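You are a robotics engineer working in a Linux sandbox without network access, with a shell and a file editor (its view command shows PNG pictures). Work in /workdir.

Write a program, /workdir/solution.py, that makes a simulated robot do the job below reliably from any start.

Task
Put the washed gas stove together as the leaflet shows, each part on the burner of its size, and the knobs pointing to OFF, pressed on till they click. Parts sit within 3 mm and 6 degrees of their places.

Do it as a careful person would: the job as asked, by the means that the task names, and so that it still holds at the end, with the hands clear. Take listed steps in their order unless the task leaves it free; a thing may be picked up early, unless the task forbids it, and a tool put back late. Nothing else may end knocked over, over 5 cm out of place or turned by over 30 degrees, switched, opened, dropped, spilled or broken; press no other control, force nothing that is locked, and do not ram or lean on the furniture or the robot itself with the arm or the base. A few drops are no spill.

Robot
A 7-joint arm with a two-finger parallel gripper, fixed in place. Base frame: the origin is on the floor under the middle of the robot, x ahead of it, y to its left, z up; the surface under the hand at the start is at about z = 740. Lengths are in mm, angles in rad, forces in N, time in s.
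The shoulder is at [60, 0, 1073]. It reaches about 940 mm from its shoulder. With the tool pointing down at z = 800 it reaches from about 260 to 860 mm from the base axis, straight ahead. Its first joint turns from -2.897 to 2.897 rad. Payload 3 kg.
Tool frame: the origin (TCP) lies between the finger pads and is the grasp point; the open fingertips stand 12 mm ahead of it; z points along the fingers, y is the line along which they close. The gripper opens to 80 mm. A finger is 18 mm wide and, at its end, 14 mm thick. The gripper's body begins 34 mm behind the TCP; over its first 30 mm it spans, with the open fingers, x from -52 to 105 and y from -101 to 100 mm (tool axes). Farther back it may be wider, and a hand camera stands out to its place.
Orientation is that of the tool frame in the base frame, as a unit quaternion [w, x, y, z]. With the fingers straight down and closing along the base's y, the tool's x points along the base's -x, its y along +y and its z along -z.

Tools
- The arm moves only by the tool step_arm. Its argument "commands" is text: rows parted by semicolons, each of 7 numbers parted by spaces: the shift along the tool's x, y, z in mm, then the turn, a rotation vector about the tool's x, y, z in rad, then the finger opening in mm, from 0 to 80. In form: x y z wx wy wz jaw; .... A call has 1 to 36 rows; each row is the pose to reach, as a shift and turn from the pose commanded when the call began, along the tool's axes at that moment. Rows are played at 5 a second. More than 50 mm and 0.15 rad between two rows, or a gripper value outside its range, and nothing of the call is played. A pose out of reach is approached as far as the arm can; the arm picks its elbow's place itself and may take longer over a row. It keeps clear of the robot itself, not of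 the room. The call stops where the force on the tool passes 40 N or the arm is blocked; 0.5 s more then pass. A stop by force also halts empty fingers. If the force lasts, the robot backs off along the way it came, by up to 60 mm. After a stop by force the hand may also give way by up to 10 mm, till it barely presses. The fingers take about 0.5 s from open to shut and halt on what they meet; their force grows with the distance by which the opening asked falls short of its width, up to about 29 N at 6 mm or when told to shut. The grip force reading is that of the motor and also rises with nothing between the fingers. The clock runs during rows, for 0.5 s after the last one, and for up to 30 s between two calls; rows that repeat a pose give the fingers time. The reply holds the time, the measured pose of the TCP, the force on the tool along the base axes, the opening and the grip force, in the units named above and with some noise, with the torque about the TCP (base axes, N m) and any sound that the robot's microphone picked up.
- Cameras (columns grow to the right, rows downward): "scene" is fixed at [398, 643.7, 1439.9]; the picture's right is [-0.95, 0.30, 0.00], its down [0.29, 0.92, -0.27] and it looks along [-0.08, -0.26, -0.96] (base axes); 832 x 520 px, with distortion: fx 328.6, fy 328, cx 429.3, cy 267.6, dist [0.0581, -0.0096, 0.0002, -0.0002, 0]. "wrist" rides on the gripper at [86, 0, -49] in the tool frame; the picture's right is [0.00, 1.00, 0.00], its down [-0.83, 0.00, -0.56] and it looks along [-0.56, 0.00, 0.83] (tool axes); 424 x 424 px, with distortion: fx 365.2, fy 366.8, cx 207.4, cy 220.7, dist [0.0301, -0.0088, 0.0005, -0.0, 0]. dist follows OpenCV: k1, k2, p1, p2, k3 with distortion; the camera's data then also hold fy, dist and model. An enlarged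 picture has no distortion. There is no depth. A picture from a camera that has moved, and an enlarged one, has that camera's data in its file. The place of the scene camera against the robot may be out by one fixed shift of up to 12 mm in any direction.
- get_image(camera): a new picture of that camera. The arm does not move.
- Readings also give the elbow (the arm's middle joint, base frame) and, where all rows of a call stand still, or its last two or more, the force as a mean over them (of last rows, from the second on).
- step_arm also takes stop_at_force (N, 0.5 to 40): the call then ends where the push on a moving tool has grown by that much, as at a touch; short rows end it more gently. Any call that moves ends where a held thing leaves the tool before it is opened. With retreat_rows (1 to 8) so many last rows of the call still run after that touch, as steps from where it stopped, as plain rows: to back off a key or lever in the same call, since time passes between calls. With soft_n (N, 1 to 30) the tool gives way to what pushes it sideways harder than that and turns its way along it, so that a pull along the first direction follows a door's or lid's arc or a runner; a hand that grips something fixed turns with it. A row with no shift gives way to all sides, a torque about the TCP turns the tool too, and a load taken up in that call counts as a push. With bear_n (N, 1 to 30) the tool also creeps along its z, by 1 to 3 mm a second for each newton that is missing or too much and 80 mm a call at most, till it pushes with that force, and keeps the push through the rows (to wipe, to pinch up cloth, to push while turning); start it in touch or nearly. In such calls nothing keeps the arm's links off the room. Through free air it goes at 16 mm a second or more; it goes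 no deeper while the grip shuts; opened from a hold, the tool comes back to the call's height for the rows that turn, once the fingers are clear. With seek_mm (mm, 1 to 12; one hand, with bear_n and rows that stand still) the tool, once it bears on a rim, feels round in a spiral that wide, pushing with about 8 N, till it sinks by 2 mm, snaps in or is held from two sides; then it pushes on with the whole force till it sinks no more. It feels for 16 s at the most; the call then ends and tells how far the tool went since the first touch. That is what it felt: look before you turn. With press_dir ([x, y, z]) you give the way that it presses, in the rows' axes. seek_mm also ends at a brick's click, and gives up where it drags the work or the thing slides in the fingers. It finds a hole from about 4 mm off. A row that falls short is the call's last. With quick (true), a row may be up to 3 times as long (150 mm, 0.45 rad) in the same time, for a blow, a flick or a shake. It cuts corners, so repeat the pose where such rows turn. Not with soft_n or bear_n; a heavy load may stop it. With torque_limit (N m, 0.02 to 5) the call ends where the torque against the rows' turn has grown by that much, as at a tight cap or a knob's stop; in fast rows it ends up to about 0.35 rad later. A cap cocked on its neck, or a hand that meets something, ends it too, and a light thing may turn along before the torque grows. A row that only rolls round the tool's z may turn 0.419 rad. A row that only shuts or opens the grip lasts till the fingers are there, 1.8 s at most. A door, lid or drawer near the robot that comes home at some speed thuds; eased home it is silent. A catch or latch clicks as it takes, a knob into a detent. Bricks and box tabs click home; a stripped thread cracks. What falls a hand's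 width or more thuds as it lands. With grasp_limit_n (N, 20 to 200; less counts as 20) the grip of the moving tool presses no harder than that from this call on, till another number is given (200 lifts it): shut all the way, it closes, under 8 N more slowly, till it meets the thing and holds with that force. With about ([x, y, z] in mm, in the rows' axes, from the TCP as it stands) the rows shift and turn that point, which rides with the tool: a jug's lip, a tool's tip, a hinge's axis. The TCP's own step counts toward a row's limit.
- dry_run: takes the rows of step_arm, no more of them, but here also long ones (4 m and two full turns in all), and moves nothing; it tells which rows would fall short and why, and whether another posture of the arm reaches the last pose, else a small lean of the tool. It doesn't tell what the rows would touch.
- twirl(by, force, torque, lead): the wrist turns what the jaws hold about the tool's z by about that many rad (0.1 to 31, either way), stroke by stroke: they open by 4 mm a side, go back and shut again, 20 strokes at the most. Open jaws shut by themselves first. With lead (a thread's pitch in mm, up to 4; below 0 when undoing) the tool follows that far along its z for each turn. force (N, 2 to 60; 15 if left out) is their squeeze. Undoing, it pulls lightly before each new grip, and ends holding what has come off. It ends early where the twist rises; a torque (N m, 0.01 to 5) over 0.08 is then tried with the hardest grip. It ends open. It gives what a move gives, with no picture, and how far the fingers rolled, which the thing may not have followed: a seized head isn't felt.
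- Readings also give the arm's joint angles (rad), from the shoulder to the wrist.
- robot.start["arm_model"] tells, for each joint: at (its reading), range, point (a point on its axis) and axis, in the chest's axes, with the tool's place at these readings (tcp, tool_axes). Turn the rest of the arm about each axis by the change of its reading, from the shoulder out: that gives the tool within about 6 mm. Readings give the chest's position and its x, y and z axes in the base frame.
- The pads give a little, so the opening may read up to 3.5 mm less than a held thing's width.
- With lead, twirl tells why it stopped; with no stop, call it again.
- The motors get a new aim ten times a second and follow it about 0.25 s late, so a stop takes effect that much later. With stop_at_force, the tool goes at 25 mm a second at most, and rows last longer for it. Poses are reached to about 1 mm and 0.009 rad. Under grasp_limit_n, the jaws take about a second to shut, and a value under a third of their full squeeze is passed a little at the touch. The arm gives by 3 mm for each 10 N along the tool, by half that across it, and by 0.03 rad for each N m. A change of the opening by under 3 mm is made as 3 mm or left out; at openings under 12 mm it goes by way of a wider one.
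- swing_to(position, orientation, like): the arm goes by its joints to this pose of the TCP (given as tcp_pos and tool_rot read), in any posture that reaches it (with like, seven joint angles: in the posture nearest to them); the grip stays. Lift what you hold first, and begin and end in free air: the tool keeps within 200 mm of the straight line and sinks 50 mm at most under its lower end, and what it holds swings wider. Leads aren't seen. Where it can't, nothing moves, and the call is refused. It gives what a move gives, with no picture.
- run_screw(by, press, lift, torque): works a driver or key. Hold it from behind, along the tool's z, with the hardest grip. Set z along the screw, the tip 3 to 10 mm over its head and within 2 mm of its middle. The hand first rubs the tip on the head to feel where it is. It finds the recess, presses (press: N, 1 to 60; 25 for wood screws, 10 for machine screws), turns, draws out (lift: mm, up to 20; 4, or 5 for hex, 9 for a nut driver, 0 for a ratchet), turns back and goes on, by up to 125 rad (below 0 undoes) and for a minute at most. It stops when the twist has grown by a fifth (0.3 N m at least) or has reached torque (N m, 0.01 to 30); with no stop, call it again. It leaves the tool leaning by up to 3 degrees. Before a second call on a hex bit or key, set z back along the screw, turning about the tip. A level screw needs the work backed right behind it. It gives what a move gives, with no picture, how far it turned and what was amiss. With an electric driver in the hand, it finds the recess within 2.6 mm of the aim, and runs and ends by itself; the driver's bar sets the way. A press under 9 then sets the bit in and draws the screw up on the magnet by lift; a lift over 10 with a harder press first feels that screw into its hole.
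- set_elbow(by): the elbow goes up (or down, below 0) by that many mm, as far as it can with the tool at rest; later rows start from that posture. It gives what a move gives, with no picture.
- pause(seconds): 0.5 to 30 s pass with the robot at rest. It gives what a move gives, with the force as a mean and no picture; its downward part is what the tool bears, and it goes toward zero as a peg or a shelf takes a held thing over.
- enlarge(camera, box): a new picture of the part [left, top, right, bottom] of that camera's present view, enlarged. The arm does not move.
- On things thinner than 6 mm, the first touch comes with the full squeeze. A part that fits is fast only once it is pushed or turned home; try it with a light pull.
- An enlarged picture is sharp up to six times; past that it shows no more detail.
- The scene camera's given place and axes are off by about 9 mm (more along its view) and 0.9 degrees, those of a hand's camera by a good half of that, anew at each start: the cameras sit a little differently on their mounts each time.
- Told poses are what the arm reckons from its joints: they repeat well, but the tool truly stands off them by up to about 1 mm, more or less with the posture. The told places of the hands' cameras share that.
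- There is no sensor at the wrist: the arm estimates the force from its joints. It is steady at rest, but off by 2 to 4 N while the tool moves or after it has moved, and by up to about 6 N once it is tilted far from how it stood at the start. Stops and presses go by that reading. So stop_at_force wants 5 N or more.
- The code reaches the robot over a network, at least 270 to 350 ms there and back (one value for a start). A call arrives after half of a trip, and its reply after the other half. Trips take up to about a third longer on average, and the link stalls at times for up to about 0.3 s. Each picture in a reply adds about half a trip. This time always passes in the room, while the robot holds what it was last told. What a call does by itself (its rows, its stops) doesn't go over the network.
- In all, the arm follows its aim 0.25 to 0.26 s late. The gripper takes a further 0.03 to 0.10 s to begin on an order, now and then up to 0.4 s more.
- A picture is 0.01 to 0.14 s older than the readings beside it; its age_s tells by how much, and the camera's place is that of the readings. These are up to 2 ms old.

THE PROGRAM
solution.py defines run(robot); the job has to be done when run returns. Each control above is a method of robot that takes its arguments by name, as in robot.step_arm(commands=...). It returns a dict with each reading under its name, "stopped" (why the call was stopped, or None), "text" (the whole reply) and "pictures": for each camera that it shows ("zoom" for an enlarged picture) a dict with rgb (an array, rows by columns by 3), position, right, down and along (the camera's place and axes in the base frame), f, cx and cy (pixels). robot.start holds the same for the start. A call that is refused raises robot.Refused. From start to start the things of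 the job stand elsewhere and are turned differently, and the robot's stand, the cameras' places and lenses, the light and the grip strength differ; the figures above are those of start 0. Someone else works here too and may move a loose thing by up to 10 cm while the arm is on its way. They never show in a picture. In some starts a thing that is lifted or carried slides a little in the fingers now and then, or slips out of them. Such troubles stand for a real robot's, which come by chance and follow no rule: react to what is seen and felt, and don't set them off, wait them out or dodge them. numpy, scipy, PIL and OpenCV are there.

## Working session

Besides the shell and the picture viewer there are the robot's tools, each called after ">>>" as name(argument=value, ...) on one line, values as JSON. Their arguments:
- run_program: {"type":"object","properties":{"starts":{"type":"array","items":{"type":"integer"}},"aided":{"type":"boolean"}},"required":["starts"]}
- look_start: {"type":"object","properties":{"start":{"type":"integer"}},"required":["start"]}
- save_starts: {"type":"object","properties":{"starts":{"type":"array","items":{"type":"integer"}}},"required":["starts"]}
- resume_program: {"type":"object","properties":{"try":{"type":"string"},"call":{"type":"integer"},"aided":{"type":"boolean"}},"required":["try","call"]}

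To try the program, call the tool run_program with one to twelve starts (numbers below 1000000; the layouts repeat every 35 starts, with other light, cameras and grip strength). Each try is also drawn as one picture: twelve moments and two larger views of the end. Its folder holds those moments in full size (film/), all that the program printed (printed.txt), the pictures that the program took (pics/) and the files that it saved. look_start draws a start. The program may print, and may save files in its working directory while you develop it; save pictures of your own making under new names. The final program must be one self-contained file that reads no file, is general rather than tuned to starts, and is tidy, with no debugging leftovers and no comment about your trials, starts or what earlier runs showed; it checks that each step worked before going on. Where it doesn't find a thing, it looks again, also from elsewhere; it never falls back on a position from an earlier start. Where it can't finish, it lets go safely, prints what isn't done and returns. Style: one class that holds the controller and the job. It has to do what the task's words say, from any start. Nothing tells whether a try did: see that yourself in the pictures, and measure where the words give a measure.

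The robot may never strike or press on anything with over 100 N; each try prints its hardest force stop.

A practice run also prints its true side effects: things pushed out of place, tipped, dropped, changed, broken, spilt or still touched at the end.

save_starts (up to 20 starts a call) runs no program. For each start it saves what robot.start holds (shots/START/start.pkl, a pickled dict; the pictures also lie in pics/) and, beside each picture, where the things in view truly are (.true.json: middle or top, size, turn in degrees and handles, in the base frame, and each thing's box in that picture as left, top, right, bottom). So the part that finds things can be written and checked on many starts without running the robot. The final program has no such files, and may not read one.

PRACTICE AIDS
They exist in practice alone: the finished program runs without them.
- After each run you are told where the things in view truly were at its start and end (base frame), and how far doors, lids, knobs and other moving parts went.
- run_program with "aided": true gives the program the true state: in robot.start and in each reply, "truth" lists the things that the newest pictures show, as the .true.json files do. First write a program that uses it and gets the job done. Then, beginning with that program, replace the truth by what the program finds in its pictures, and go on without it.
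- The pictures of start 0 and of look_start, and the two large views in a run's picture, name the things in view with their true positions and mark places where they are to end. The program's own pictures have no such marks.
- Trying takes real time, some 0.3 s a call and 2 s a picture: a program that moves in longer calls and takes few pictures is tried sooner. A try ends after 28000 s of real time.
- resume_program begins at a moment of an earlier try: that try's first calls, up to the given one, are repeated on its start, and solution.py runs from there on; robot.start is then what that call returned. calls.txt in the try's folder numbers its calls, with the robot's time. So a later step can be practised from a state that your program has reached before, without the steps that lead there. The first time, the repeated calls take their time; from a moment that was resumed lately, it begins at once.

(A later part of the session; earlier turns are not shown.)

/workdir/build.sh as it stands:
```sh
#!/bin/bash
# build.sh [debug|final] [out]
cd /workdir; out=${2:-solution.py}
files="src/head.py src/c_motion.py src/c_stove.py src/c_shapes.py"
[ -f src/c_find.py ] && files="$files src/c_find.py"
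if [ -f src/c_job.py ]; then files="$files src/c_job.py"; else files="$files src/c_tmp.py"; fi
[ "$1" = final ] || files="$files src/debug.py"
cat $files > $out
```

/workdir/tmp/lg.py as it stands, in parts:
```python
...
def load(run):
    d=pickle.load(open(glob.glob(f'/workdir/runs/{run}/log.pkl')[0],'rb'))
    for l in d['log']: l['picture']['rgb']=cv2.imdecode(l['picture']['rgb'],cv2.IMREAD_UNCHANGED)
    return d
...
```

```bash
cd /workdir && head -c 6000 runs/064_start123/diag.txt; cat src/debug.py | head -120
```

```text
calibrated (11, 37, np.float64(0.144)) [ 0.1  -0.45 -0.96  1.03  3.99 -6.63] stove [554.77 311.52 806.69] -44.58 pics 13
leaflet [ 12. 200. -66.] 6 216 missing []
  EXAMINE knob [333. 162. -61.]
  locate pic 23 q 0.21 moved [ 2.4  3.8 -0. ] vs truth [-24.4 -43.5   5.5] tilt 20.0/0 dyaw 32.7
  LOOKFOR knob pic 24
  locate pic 25 q 0.91 moved [ 0.6  0.3 -0.4] vs truth [0.4 1.4 0.6] tilt 0.0/0 dyaw 0.8
  found [318. 221. -66.] vs truth [0.3 1.3 0.7] tilt 0.0/0 dyaw 0.7
== large drip dish large [535.  15. -58.] call 52
  plan c5.7 lean 22->22 w0 yaw 110->35
  locate pic 26 q 0.88 moved [-0.8  0.   0.1] vs truth [0.6 0.2 0.6] tilt 0.1/0 dyaw 0.0
  still pic 27 True q 0.94 
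  load pic 28 True w 0.0 q 0.30/0.92 off [-5.9  1.6 -2.1] [-0.1  0.3  0.1] vs truth [ 0.6 -0.1  0.9] tilt 0.5/2 dyaw 0.0
  load pic 29 True w 0.0 q 0.95/0.95 off [-5.9  1.5 -2.4] [0.2 0.7 0.1] vs truth [ 0.1 -0.3  1.8] tilt 0.6/2 dyaw 0.0
    put err [-0.6 -0.1  3. ] entry [-0.2 -0.7] F [-2.3, -0.8, -0.9] w 0.0
  locate pic 30 q 0.76 moved [-0.5  0.4 -0.2] vs truth [0.1 0.2 0.5] tilt 0.2/0 dyaw 0.0
  misplacement [ 0.6 -0.2  0.2  0. ]
  SEATED vs truth [ 0.7 -0.2  0.7] tilt 0.0/0 dyaw 0.0
== small drip dish small [ 534. -141.  -58.] call 67
  plan c1.5 lean 9->9 w0 yaw -62->-11
  locate pic 31 q 0.85 moved [-0.5 -0.3  0.3] vs truth [ 0.2 -0.   0.7] tilt 0.1/0 dyaw 0.0
  still pic 32 True q 0.87 
  load pic 33 True w 0.0 q 0.35/0.93 off [ 8.  -1.4  0.1] [0.4 0.8 0.2] vs truth [0.7 1.  1.2] tilt 1.0/1 dyaw 0.0
  load pic 34 True w 0.0 q 0.87/0.87 off [ 8.2 -1.7  0.1] [0.2 1.2 0.2] vs truth [-0.4  0.2  1.5] tilt 0.4/1 dyaw 0.0
    put err [ 0.6 -0.8  3.3] entry [-0.6  0.1] F [-0.3, -0.6, -0.4] w 0.0
  locate pic 35 q 0.82 moved [ 1.  -0.4 -0.2] vs truth [-0.3  0.2  0.5] tilt 0.1/0 dyaw 0.0
  misplacement [ 1.  -0.2  0.1  0. ]
  SEATED vs truth [-1.2  0.5  0.7] tilt 0.0/0 dyaw 0.0
== medium drip dish medium [ 371. -174.  -59.] call 83
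  plan c1.4 lean 9->9 w0 yaw 110->47
  locate pic 36 q 0.82 moved [-0.8  0.4  0.2] vs truth [-0.2  1.3  0.2] tilt 0.1/0 dyaw 0.0
  still pic 37 True q 0.87 
  load pic 38 True w 0.0 q 0.91/0.91 off [ 0.9 -1.3  0.6] [ 0.1 -0.9 -0. ] vs truth [ 0.4 -0.1  1.1] tilt 0.9/1 dyaw 0.0
  load pic 39 True w 0.0 q 0.92/0.92 off [ 1.2 -1.6  0.5] [ 0.1 -0.9  0. ] vs truth [-0.1  0.6  0.6] tilt 0.3/1 dyaw 0.0
    put err [0.4 1.1 2.9] entry [-0.1 -0.5] F [-0.3, -0.1, 0.7] w 0.0
  locate pic 40 q 0.81 moved [ 0.5  1.8 -0. ] vs truth [0.3 0.9 0.6] tilt 0.1/0 dyaw 0.0
  misplacement [ 1.8 -0.   0.1  0. ]
  SEATED vs truth [-0.2 -0.8  0.7] tilt 0.0/0 dyaw 0.0
== large burner crown large [-402.   86.  -58.] call 98
  plan c2.7 lean 20->20 w64 yaw -53->-49
  locate pic 41 q 0.95 moved [-0.1 -0.1 -0.4] vs truth [-0.8  0.7  0.2] tilt 0.1/0 dyaw 0.0
  still pic 42 True q 0.97 
  load pic 43 True w 63.5 q 0.99/0.99 off [ 0.1  0.  -0.7] [-0.1  0.  -0. ] vs truth [-0.5  0.4 -0.2] tilt 0.1/0 dyaw 0.0
  load pic 44 True w 63.5 q 0.97/0.97 off [ 0.5 -0.  -0.8] [-0.  0. -0.] vs truth [0.5 0.9 0.6] tilt 0.3/0 dyaw 0.0
    put err [0.  0.2 3. ] entry [ 0.3 -0.6] F [0.9, 0.2, 0.7] w 63.5
  locate pic 45 q 0.97 moved [-0.3  0.1 -0.3] vs truth [-0.6  0.9  0.4] tilt 0.3/0 dyaw 0.0
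  misplacement [ 0.3 -0.3  0.3  0. ]
  SEATED vs truth [-0.3  0.8  0.7] tilt 0.0/0 dyaw 0.0
== small burner crown small [-414. -175.  -58.] call 113
  plan c1.8 lean 10->10 w44 yaw 9->-17
  locate pic 46 q 0.97 moved [ 0.5 -0.3 -0.3] vs truth [-0.5  0.8  0.5] tilt 0.4/0 dyaw 0.0
  still pic 47 True q 0.99 
  load pic 48 True w 43.0 q 0.99/0.99 off [0.6 0.3 0.1] [-0.  -0.2  0. ] vs truth [-0.5  0.2  0.3] tilt 0.3/0 dyaw 0.0
  load pic 49 True w 43.0 q 0.97/0.97 off [ 0.6 -0.   0.3] [ 0.1 -0.2  0. ] vs truth [-0.4  0.6  0.2] tilt 0.1/0 dyaw 0.0
    put err [ 0.3 -0.6  2.6] entry [-0.3 -0.3] F [-2.5, -0.8, -1.8] w 43.0
  locate pic 50 q 0.94 moved [ 0.3 -0.5 -0.3] vs truth [0.1 1.  0.4] tilt 0.1/0 dyaw 0.0
  misplacement [ 0.6 -0.3  0.1  0. ]
  SEATED vs truth [-0.2  1.5  0.7] tilt 0.0/0 dyaw 0.0
== medium burner crown medium [-314. -205.  -59.] call 128
  plan c2.3 lean 20->20 w54 yaw 48->118
  locate pic 51 q 0.95 moved [-0.2 -0.1  0. ] vs truth [-0.1  1.   0.1] tilt 0.2/0 dyaw 0.0
  still pic 52 True q 0.97 
  load pic 53 True w 53.6 q 0.97/0.97 off [0.2 0.  0.4] [ 0.4  0.1 -0.2] vs truth [-0.5  0.7  0.2] tilt 0.2/0 dyaw 0.0
  load pic 54 True w 53.6 q 0.93/0.93 off [0.2 0.  0.3] [ 0.5  0.1 -0.2] vs truth [0.6 0.7 0.8] tilt 0.2/0 dyaw 0.0
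    put err [0.4 0.7 2.9] entry [-0.6  0.3] F [-0.5, -2.0, -1.7] w 53.6
  locate pic 55 q 0.93 moved [ 0.1  0.7 -0.4] vs truth [-0.1  0.9  0.3] tilt 0.3/0 dyaw 0.0
  misplacement [ 0.7 -0.4  0.3  0. ]
  SEATED vs truth [-0.2  0.2  0.7] tilt 0.0/0 dyaw 0.0
== large burner cap large [413. -14. -59.] call 143
  plan c2.6 lean 10->10 w66 yaw 14->71
  locate pic 56 q 0.85 moved [-0.2 -0.1  0.4] vs truth [0.8 0.2 0.5] tilt 0.5/0 dyaw 0.0
  still pic 57 True q 0.84 
  load pic 58 True w 64.9 q 0.98/0.98 off [ 0.9 -0.1 -0.2] [-0.  -0.8 -0.1] vs truth [0.4 0.8 1.2] tilt 1.2/0 dyaw 0.0
  load pic 59 True w 64.9 q 0.91/0.91 off [ 0.7  0.3 -0.6] [ 0.  -0.8 -0.1] vs truth [-0.1  1.   1.5] tilt 0.2/1 dyaw 0.0
    put err [0.4 0.  3.6] entry [-0.6 -0.2] F [0.3, -0.6, -2.1] w 64.9
  locate pic 60 q 0.77 moved [ 0.8  0.8 -0. ] vs truth [0.5 1.5 1.2] tilt 0.5/0 dyaw 0.0
  misplacement [ 1.1 -0.   0.5  0. ]
  SEATED vs truth [-0.3  0.8  1.2] tilt 0.0/0 dyaw 0.0
== small burner cap small [328.  56. -59.] call 158
  plan c3.7 lean 0->0 w46 yaw 156->103
  locate pic 61 q 0.80 moved [-1.2  0.2 -0.7] vs truth [-0.4  0.9 -0.1] tilt 0.3/0 dyaw 0.0
  still pic 62 True q 0.85 
  load pic 63 True w 44.6 q 0.86/0.86 off [-0.5 -0.2 -0.4] [ 0.2  0.2 -0.1] vs truth [-1.   1.4 -0.1] tilt 0.5/0 dyaw 0.0
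  load pic 64 True w 44.6 q 0.87/0.87 off [-0.1 -0.  -0.6] [ 0.4  0.5 -0.1] vs truth [-0.5  1.5  0.8] tilt 0.4/1 dyaw 0.0
    put err [0.5 0.5 2.7] entry [-0.3  0.4] F [-0.3, -1.8, -0.3] w 44.6
  locate pic 65 q 0.86 moved [ 0.2  0.9 -1.3] vs truth [ 0.   1

# ---- development wrapper
import pickle, time, traceback, sys
np.set_printoptions(suppress=True, precision=2, linewidth=200)
class Spy:
    def __init__(s, robot):
        s.r = robot; s.start = robot.start; s.Refused = robot.Refused; s.truth = robot.start.get('truth'); s.calls = 0; s.t = 0; s.leant = False
    def __getattr__(s, name):
        f = getattr(s.r, name)
        def g(**kw):
            o = f(**kw); s.calls += 1; s.t = o.get('t', s.t)
            if o.get('truth') is not None and name in ('get_image', 'enlarge'): s.truth = o['truth']
            ex = [l[:170] for l in o['text'].split('\n')[7:] if not l.startswith(('joint', 'elbow', 'chest', 'stops so', 'gripper_force', 'width')) and 'changed by as much' not in l] if name == 'step_arm' else []
            if 'leant' in o['text']: s.leant = True
            if ex: print('   !', s.calls, sys._getframe(2).f_code.co_name, sys._getframe(3).f_code.co_name, ex, np.round(o['tcp_pos']))
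            return o
        return g
class Debug(StoveAssembler):
    def __init__(s, robot):
        s.log = []; s.moves = []; s.qs = []; s.summary = []; s.events = []; s.tries = 0
        StoveAssembler.__init__(s, Spy(robot))
    def note(s, reply):
        StoveAssembler.note(s, reply)
        s.moves.append((s.robot.calls, s.tool.copy(), reply['joint angles'], reply['elbow'], reply['ft_force'], reply['width'], reply['stopped'], getattr(s, 'aim', None)))
    def view_of(s, picture):
        v = StoveAssembler.view_of(s, picture)
        p = dict(picture); p['rgb'] = cv2.imencode('.png', picture['rgb'])[1]
        f = sys._getframe(1); tags = []
        while f is not None and f.f_code.co_name not in ('run', 'assemble'): tags.append(f.f_code.co_name); f = f.f_back
        v.index = len(s.log)
        s.log.append(dict(tag='<'.join(tags[1:]), picture=p, truth=s.robot.truth, width=s.width, tool=s.tool.copy(), call=s.robot.calls, stove=s.stove, error=s.camera_error.copy(), mount=s.mount, leaflet=s.leaflet,
                          parts=[dict(vars(q), tried=list(q.tried)) for q in s.parts], held=None if s.held is None else [q is s.held for q in s.parts].index(True)))
        return v
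    def adjust(s, sightings):
        e = StoveAssembler.adjust(s, sightings); s.last_adjust = (len(sightings), sum(len(q.marks) for q in sightings), round(e, 3)); return e
    def calibrate(s):
        StoveAssembler.calibrate(s)
        print('calibrated', s.last_adjust, s.camera_error * [1, 1, 1, 1000, 1000, 1000], 'stove', s.stove[:3, 3], round(np.degrees(np.arctan2(s.stove[1, 0], s.stove[0, 0])), 2), 'pics', len(s.log))
    def tr(s, part, pose):
        if not s.robot.truth: return ''
        half = {'drip dish': 6, 'burner crown': 10, 'burner cap': 7.5, 'pan support': 27, 'knob': 13.5}[part.kind]
        c = apply(pose, [0, 0, half]); T = [t for t in s.robot.truth if t['name'].endswith(s.name(part))]
        if not T: return 'truth none'
        t = min(T, key=lambda t: np.linalg.norm(c - t['centre'])); dy = np.degrees(np.arctan2(pose[1, 0] - pose[0, 1], pose[0, 0] + pose[1, 1])) - t['yaw']
        dy = {'knob': (dy + 180) % 360 - 180, 'pan support': (dy + 45) % 90 - 45}.get(part.kind, 0)
        return f"vs truth {(c - t['centre']).round(1)} tilt {np.degrees(np.arccos(min(1, pose[2, 2]))):.1f}/{t['tilt']} dyaw {dy:.1f}"
    def local(s, pose): return apply(np.linalg.inv(s.stove), pose[:3, 3]).round()
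    def survey(s):
        StoveAssembler.survey(s)
        print('leaflet', s.local(s.leaflet), round(np.degrees(difference(s.stove, s.leaflet)[5])), s.leaflet_half_width, 'missing', [s.name(p) for p in s.parts if p.pose is None])
    def install(s, part, burner):
        print('==', s.name(part), burner, None if part.pose is None else s.local(part.pose), 'call', s.robot.calls)
        ok = StoveAssembler.install(s, part, burner)
        if not ok: s.events.append('FAIL ' + s.name(part))
        return ok
    def set_aside(s, part):
        print('-- aside', s.local(part.pose)); s.events.append('aside'); return StoveAssembler.set_aside(s, part)
    def look_for(s, part, near):
        print('  LOOKFOR', s.name(part), 'pic', len(s.log)); s.events.append('lookfor ' + s.name(part)); StoveAssembler.look_for(s, part, near); print('  found', s.local(part.pose), s.tr(part, part.pose))
    def plan(s, part, goals, for_pressing=False):
        plan = StoveAssembler.plan(s, part, goals, for_pressing)
        if sys._getframe(1).f_code.co_name == 'approach':
            if plan is None: print('  plan NONE')
            else:
                T = part.pose @ plan.grip.pose; G = plan.goal @ plan.grip.pose; az = lambda T: np.arctan2(T[1, 3], T[0, 3] - 60)
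                print(f'  plan c{plan.cost:.1f} lean {np.degrees(np.arccos(min(1, -T[2, 2]))):.0f}->{np.degrees(np.arccos(min(1, -G[2, 2]))):.0f} w{plan.grip.width:.0f} yaw {np.degrees(s.heading(T)[0] - az(T)):.0f}->{np.degrees(s.heading(G)[0] - az(G)):.0f}')
        return plan
    def locate(s, part, guess, views, fresh=False):
        pose, q = StoveAssembler.locate(s, part, guess, views, fresh); s.last_q = q
        if not fresh: print(f'  locate pic {views[-1].index} q {q:.2f} moved', (pose - guess)[:3, 3].round(1), s.tr(part, pose))
        return pose, q
    def fit(s, *a, **k):
        r = StoveAssembler.fit(s, *a, **k); s.qs.append(r[1]); return r
    def still_there(s, part):
        s.qs = []; ok = StoveAssembler.still_there(s, part); print(f'  still pic {len(s.log) - 1} {ok} q {s.qs[0]:.2f}', '' if ok else s.tr(part, part.pose))
        if not ok: s.events.append('moved ' + s.name(part))
        return ok
    def examine(s, part):
        print('  EXAMINE', s.name(part), s.local(part.pose)); s.events.append('examine'); StoveAssembler.examine(s, part)
    def make_room(s, part, goals):
        print('  MAKEROOM'); s.events.append('room ' + s.name(part)); StoveAssembler.make_room(s, part, goals)
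    def check_load(s):
        part = s.held; s.qs = []; w = s.width; n = len(s.log)
        ok = StoveAssembler.check_load(s); plan = s.hold
        d = difference(np.linalg.inv(plan.grip.pose), part.in_hand); d[:3] = part.in_hand[:3, 3] - np.linalg.inv(plan.grip.pose)[:3, 3]
        print(f'  load pic {n} {ok} w {w} q {s.qs[0] if s.qs else -1:.2f}/{max(s.qs[:37], default=-1):.2f} off', d[:3].round(1), np.degrees(d[3:]).round(1), s.tr(part, s.tool @ part.in_hand) if ok else '')
        return ok
    def glide(s, goal, step=30.0, **o):
        ok = StoveAssembler.glide(s, goal, step, **o); who = sys._getframe(1).f_code.co_name
        if who == '<genexpr>' and not ok or who == 'press' and (s.heard_click() or not ok): print('   ', who, 'err', (s.tool - goal)[:3, 3].round(1), 'F', s.reply['ft_force'], 'w', s.width)
        return ok
    def lower(s, goal, engagement):
        h = StoveAssembler.lower(s, goal, engagement); T = goal @ np.linalg.inv(s.held.in_hand)
        print('    put err', (s.tool - T)[:3, 3].round(1) + [0, 0, 3], 'entry', (s.moves[-2][1] - T)[:2, 3].round(1), 'F', s.reply['ft_force'], 'w', s.width)
        if h > 4: s.events.append('catch ' + s.name(s.held))
        return h
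    def untwist(s, cloud, ground):
        q = s.reply['joint angles']; c = s.robot.calls; T = s.tool; StoveAssembler.untwist(s, cloud, ground)
        if s.robot.calls > c: print('  untwist', c, s.robot.calls - c, np.array(q[:3]), '->', np.array(s.reply['joint angles'][:3]), (s.tool - T)[:3, 3].round())
    def is_seated(s, part, burner, view, allowed):
        ok = StoveAssembler.is_seated(s, part, burner, view, allowed)
        print('  SEATED' if ok else '  NOT SEATED', s.tr(part, s.seat(part, burner)))
        if not ok: s.events.append('not seated ' + s.name(part))
        return ok
    def misplacement(s, part, pose, goal):
        m = StoveAssembler.misplacement(part, pose, goal); print('  misplacement', np.round(m, 1)); return m
def run(robot):
    t0 = time.process_time(); d = Debug(robot); out = sys.stdout; sys.stdout = open('diag.txt', 'w'); err = ''
    try: d.run()
    except Exception: err = traceback.format_exc(); print(err)
    finally:
        sys.stdout.close(); sys.stdout = out; print(err[-300:], open('diag.txt').read().splitlines()[-1][:200], ', '.join('%s x%d' % kv for kv in __import__('collections').Counter(d.events).items()).replace('burner ', '').replace('drip ', '').replace(' x1,', ','))
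        pickle.dump(dict(log=d.log, moves=d.moves, stove=d.stove, error=d.camera_error), open('log.pkl', 'wb'))
        print('LEANT' * d.robot.leant, 'calls', d.robot.calls, 'pics', len(d.log), 'sim', d.robot.t, 'cpu', round(time.process_time() - t0))
```

View /workdir/runs/064_start123/film.png

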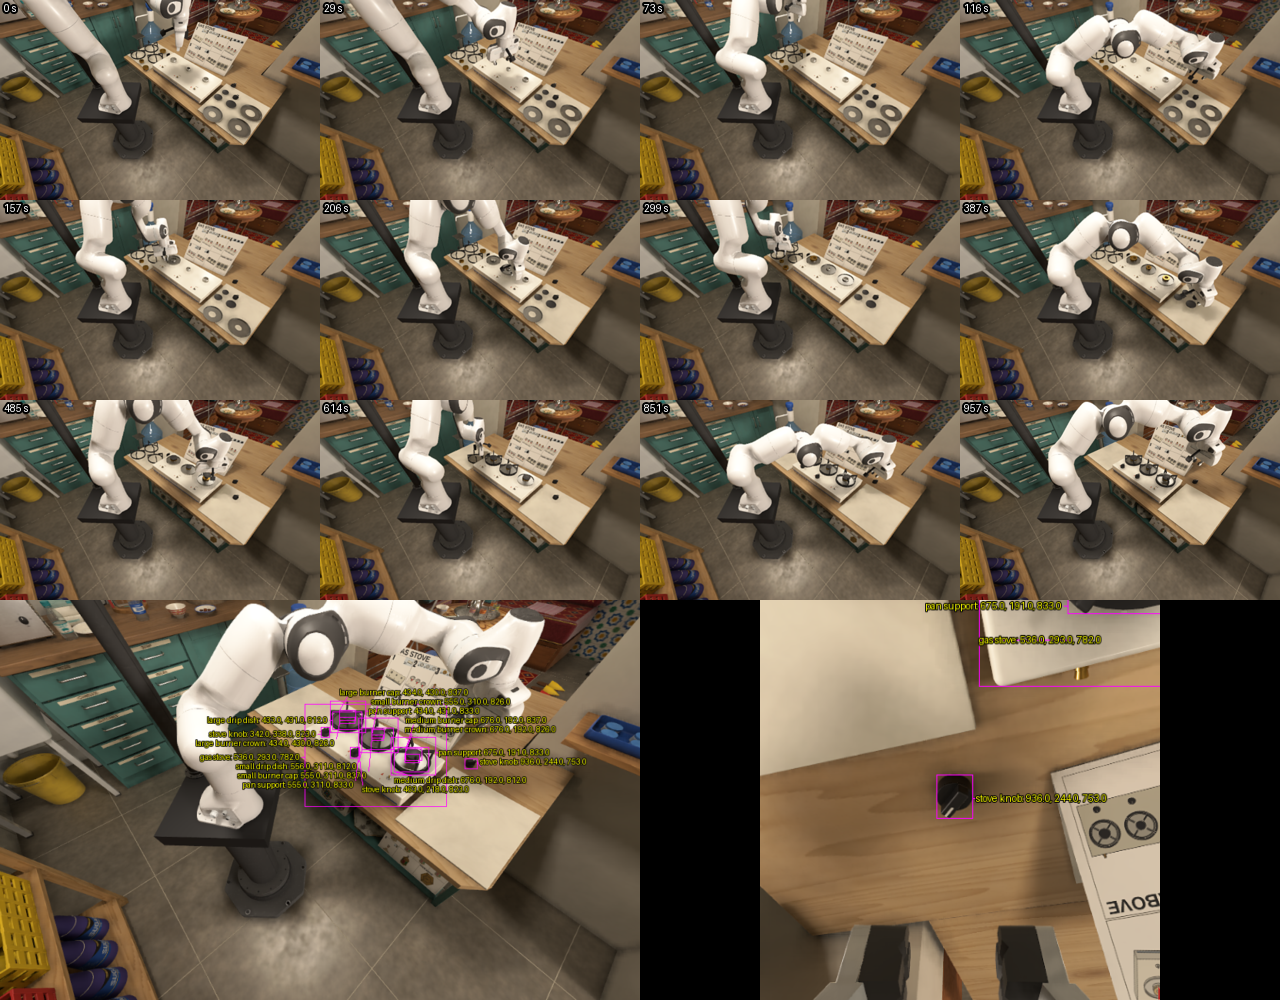

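```bash
cd /workdir && export OMP_NUM_THREADS=1 && python3 - <<'E'
import pickle,numpy as np
np.set_printoptions(suppress=True,precision=0)
L=pickle.load(open('runs/064_start123/log.pkl','rb'))
for e in L['log'][:27]:
    k=[np.round(t['centre']) for t in (e['truth'] or []) if 'knob' in t['name'] and t['centre'][0]>800]
    print(e['call'],e['tag'][-30:],e['tool'][:3,3],k)
for m in L['moves']:
    if 42<=m[0]<=52: print(m[0],m[1][:3,3],m[4],m[6])
print(np.linalg.norm(np.array([936,244,753])-[60,0,1073]))
E
```

```text
2 look_at<find_stove [ 406.   93. 1047.] [array([909., 196., 758.]), array([887.,  74., 761.])]
4 look_at<find_stove [ 326.  240. 1047.] [array([909., 196., 758.]), array([887.,  74., 761.])]
6 look_at<calibrate<calibrate [ 437.  226. 1040.] [array([909., 196., 758.]), array([887.,  74., 761.])]
8 look_at<calibrate<calibrate [343. 312. 947.] [array([909., 196., 758.]), array([887.,  74., 761.])]
10 look_at<calibrate<calibrate [491. 172. 953.] [array([909., 196., 758.]), array([887.,  74., 761.])]
12 look_at<calibrate<calibrate [477. 154. 920.] [array([909., 196., 758.]), array([887.,  74., 761.])]
14 look_at<calibrate<calibrate [384. 308. 922.] [array([909., 196., 758.]), array([887.,  74., 761.])]
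16 look_at<calibrate<calibrate [475. 170. 989.] [array([909., 196., 758.]), array([887.,  74., 761.])]
18 look_at<calibrate<calibrate [437. 231. 880.] [array([909., 196., 758.]), array([887.,  74., 761.])]
20 look_at<calibrate<calibrate [538. 175. 977.] [array([909., 196., 758.]), array([887.,  74., 761.])]
22 look_at<calibrate<calibrate [455. 264. 963.] [array([909., 196., 758.]), array([887.,  74., 761.])]
24 look_at<calibrate<calibrate [325. 359. 864.] [array([909., 196., 758.]), array([887.,  74., 761.])]
26 look_at<calibrate<calibrate [573. 112. 864.] [array([909., 196., 758.]), array([887.,  74., 761.])]
28 look_at<survey<survey [ 695.  -86. 1036.] [array([909., 196., 758.]), array([887.,  74., 761.])]
30 look_at<survey<survey [ 791.  -60. 1028.] [array([909., 196., 758.]), array([887.,  74., 761.])]
32 look_at<survey<survey [828.  20. 994.] [array([909., 196., 758.]), array([887.,  74., 761.])]
34 look_at<survey<survey [ 759.  203. 1027.] [array([909., 196., 758.]), array([887.,  74., 761.])]
36 look_at<survey<survey [ 627.  399. 1037.] [array([909., 196., 758.]), array([887.,  74., 761.])]
38 look_at<survey<survey [ 409.  551. 1037.] [array([909., 196., 758.]), array([887.,  74., 761.])]
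40 look_at<survey<survey [ 258.  664. 1037.] [array([909., 196., 758.]), array([887.,  74., 761.])]
42 look_at<survey<survey [ 161.  548. 1037.] [array([909., 196., 758.]), array([887.,  74., 761.])]
44 look_at<survey<survey [ 158.  438. 1037.] [array([909., 196., 758.]), array([887.,  74., 761.])]
46 t<examine<examine<rescue_knobs [874. 186. 831.] [array([936., 244., 753.]), array([887.,  74., 761.])]
48 t<examine<examine<rescue_knobs [863. 154. 852.] [array([936., 244., 753.]), array([887.,  74., 761.])]
50 r<examine<examine<rescue_knobs [810. 172. 973.] [array([936., 244., 753.]), array([887.,  74., 761.])]
52 r<examine<examine<rescue_knobs [859. 166. 890.] [array([936., 244., 753.]), array([887.,  74., 761.])]
54 ke<install<install<install_all [869. -50. 832.] [array([936., 244., 753.]), array([887.,  74., 761.])]
43 [ 158.  438. 1037.] [0.4, 1.6, 0.1] None
45 [874. 186. 831.] [-0.4, -0.8, -1.8] None
47 [863. 154. 852.] [1.1, -1.7, -2.2] None
49 [810. 172. 973.] [0.2, -0.1, -1.5] None
51 [859. 166. 890.] [-1.5, -0.4, -0.9] None
964.0082987194664
```

```bash
cd /workdir && ./build.sh final && cp solution.py tmp/final_v6.py && cmp solution.py tmp/v6.py; md5sum solution.py; python3 -c "import solution; print(solution.run)"; awk 'length>120' solution.py | wc -l; grep -n -i -E "truth|pickle|open\(|debug|start [0-9]|trial" solution.py; grep -n "print(" solution.py; python3 -m pyflakes solution.py 2>/dev/null
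```

```text
10255a83835e860fd423c2cb5d3d751d  solution.py
<function run at 0x7efeebc99080>
0
1548:                print(f"Stopped: {reason}")
1551:        print(f"Not done: {', '.join(undone)}" if undone else "The stove is put together.")
```

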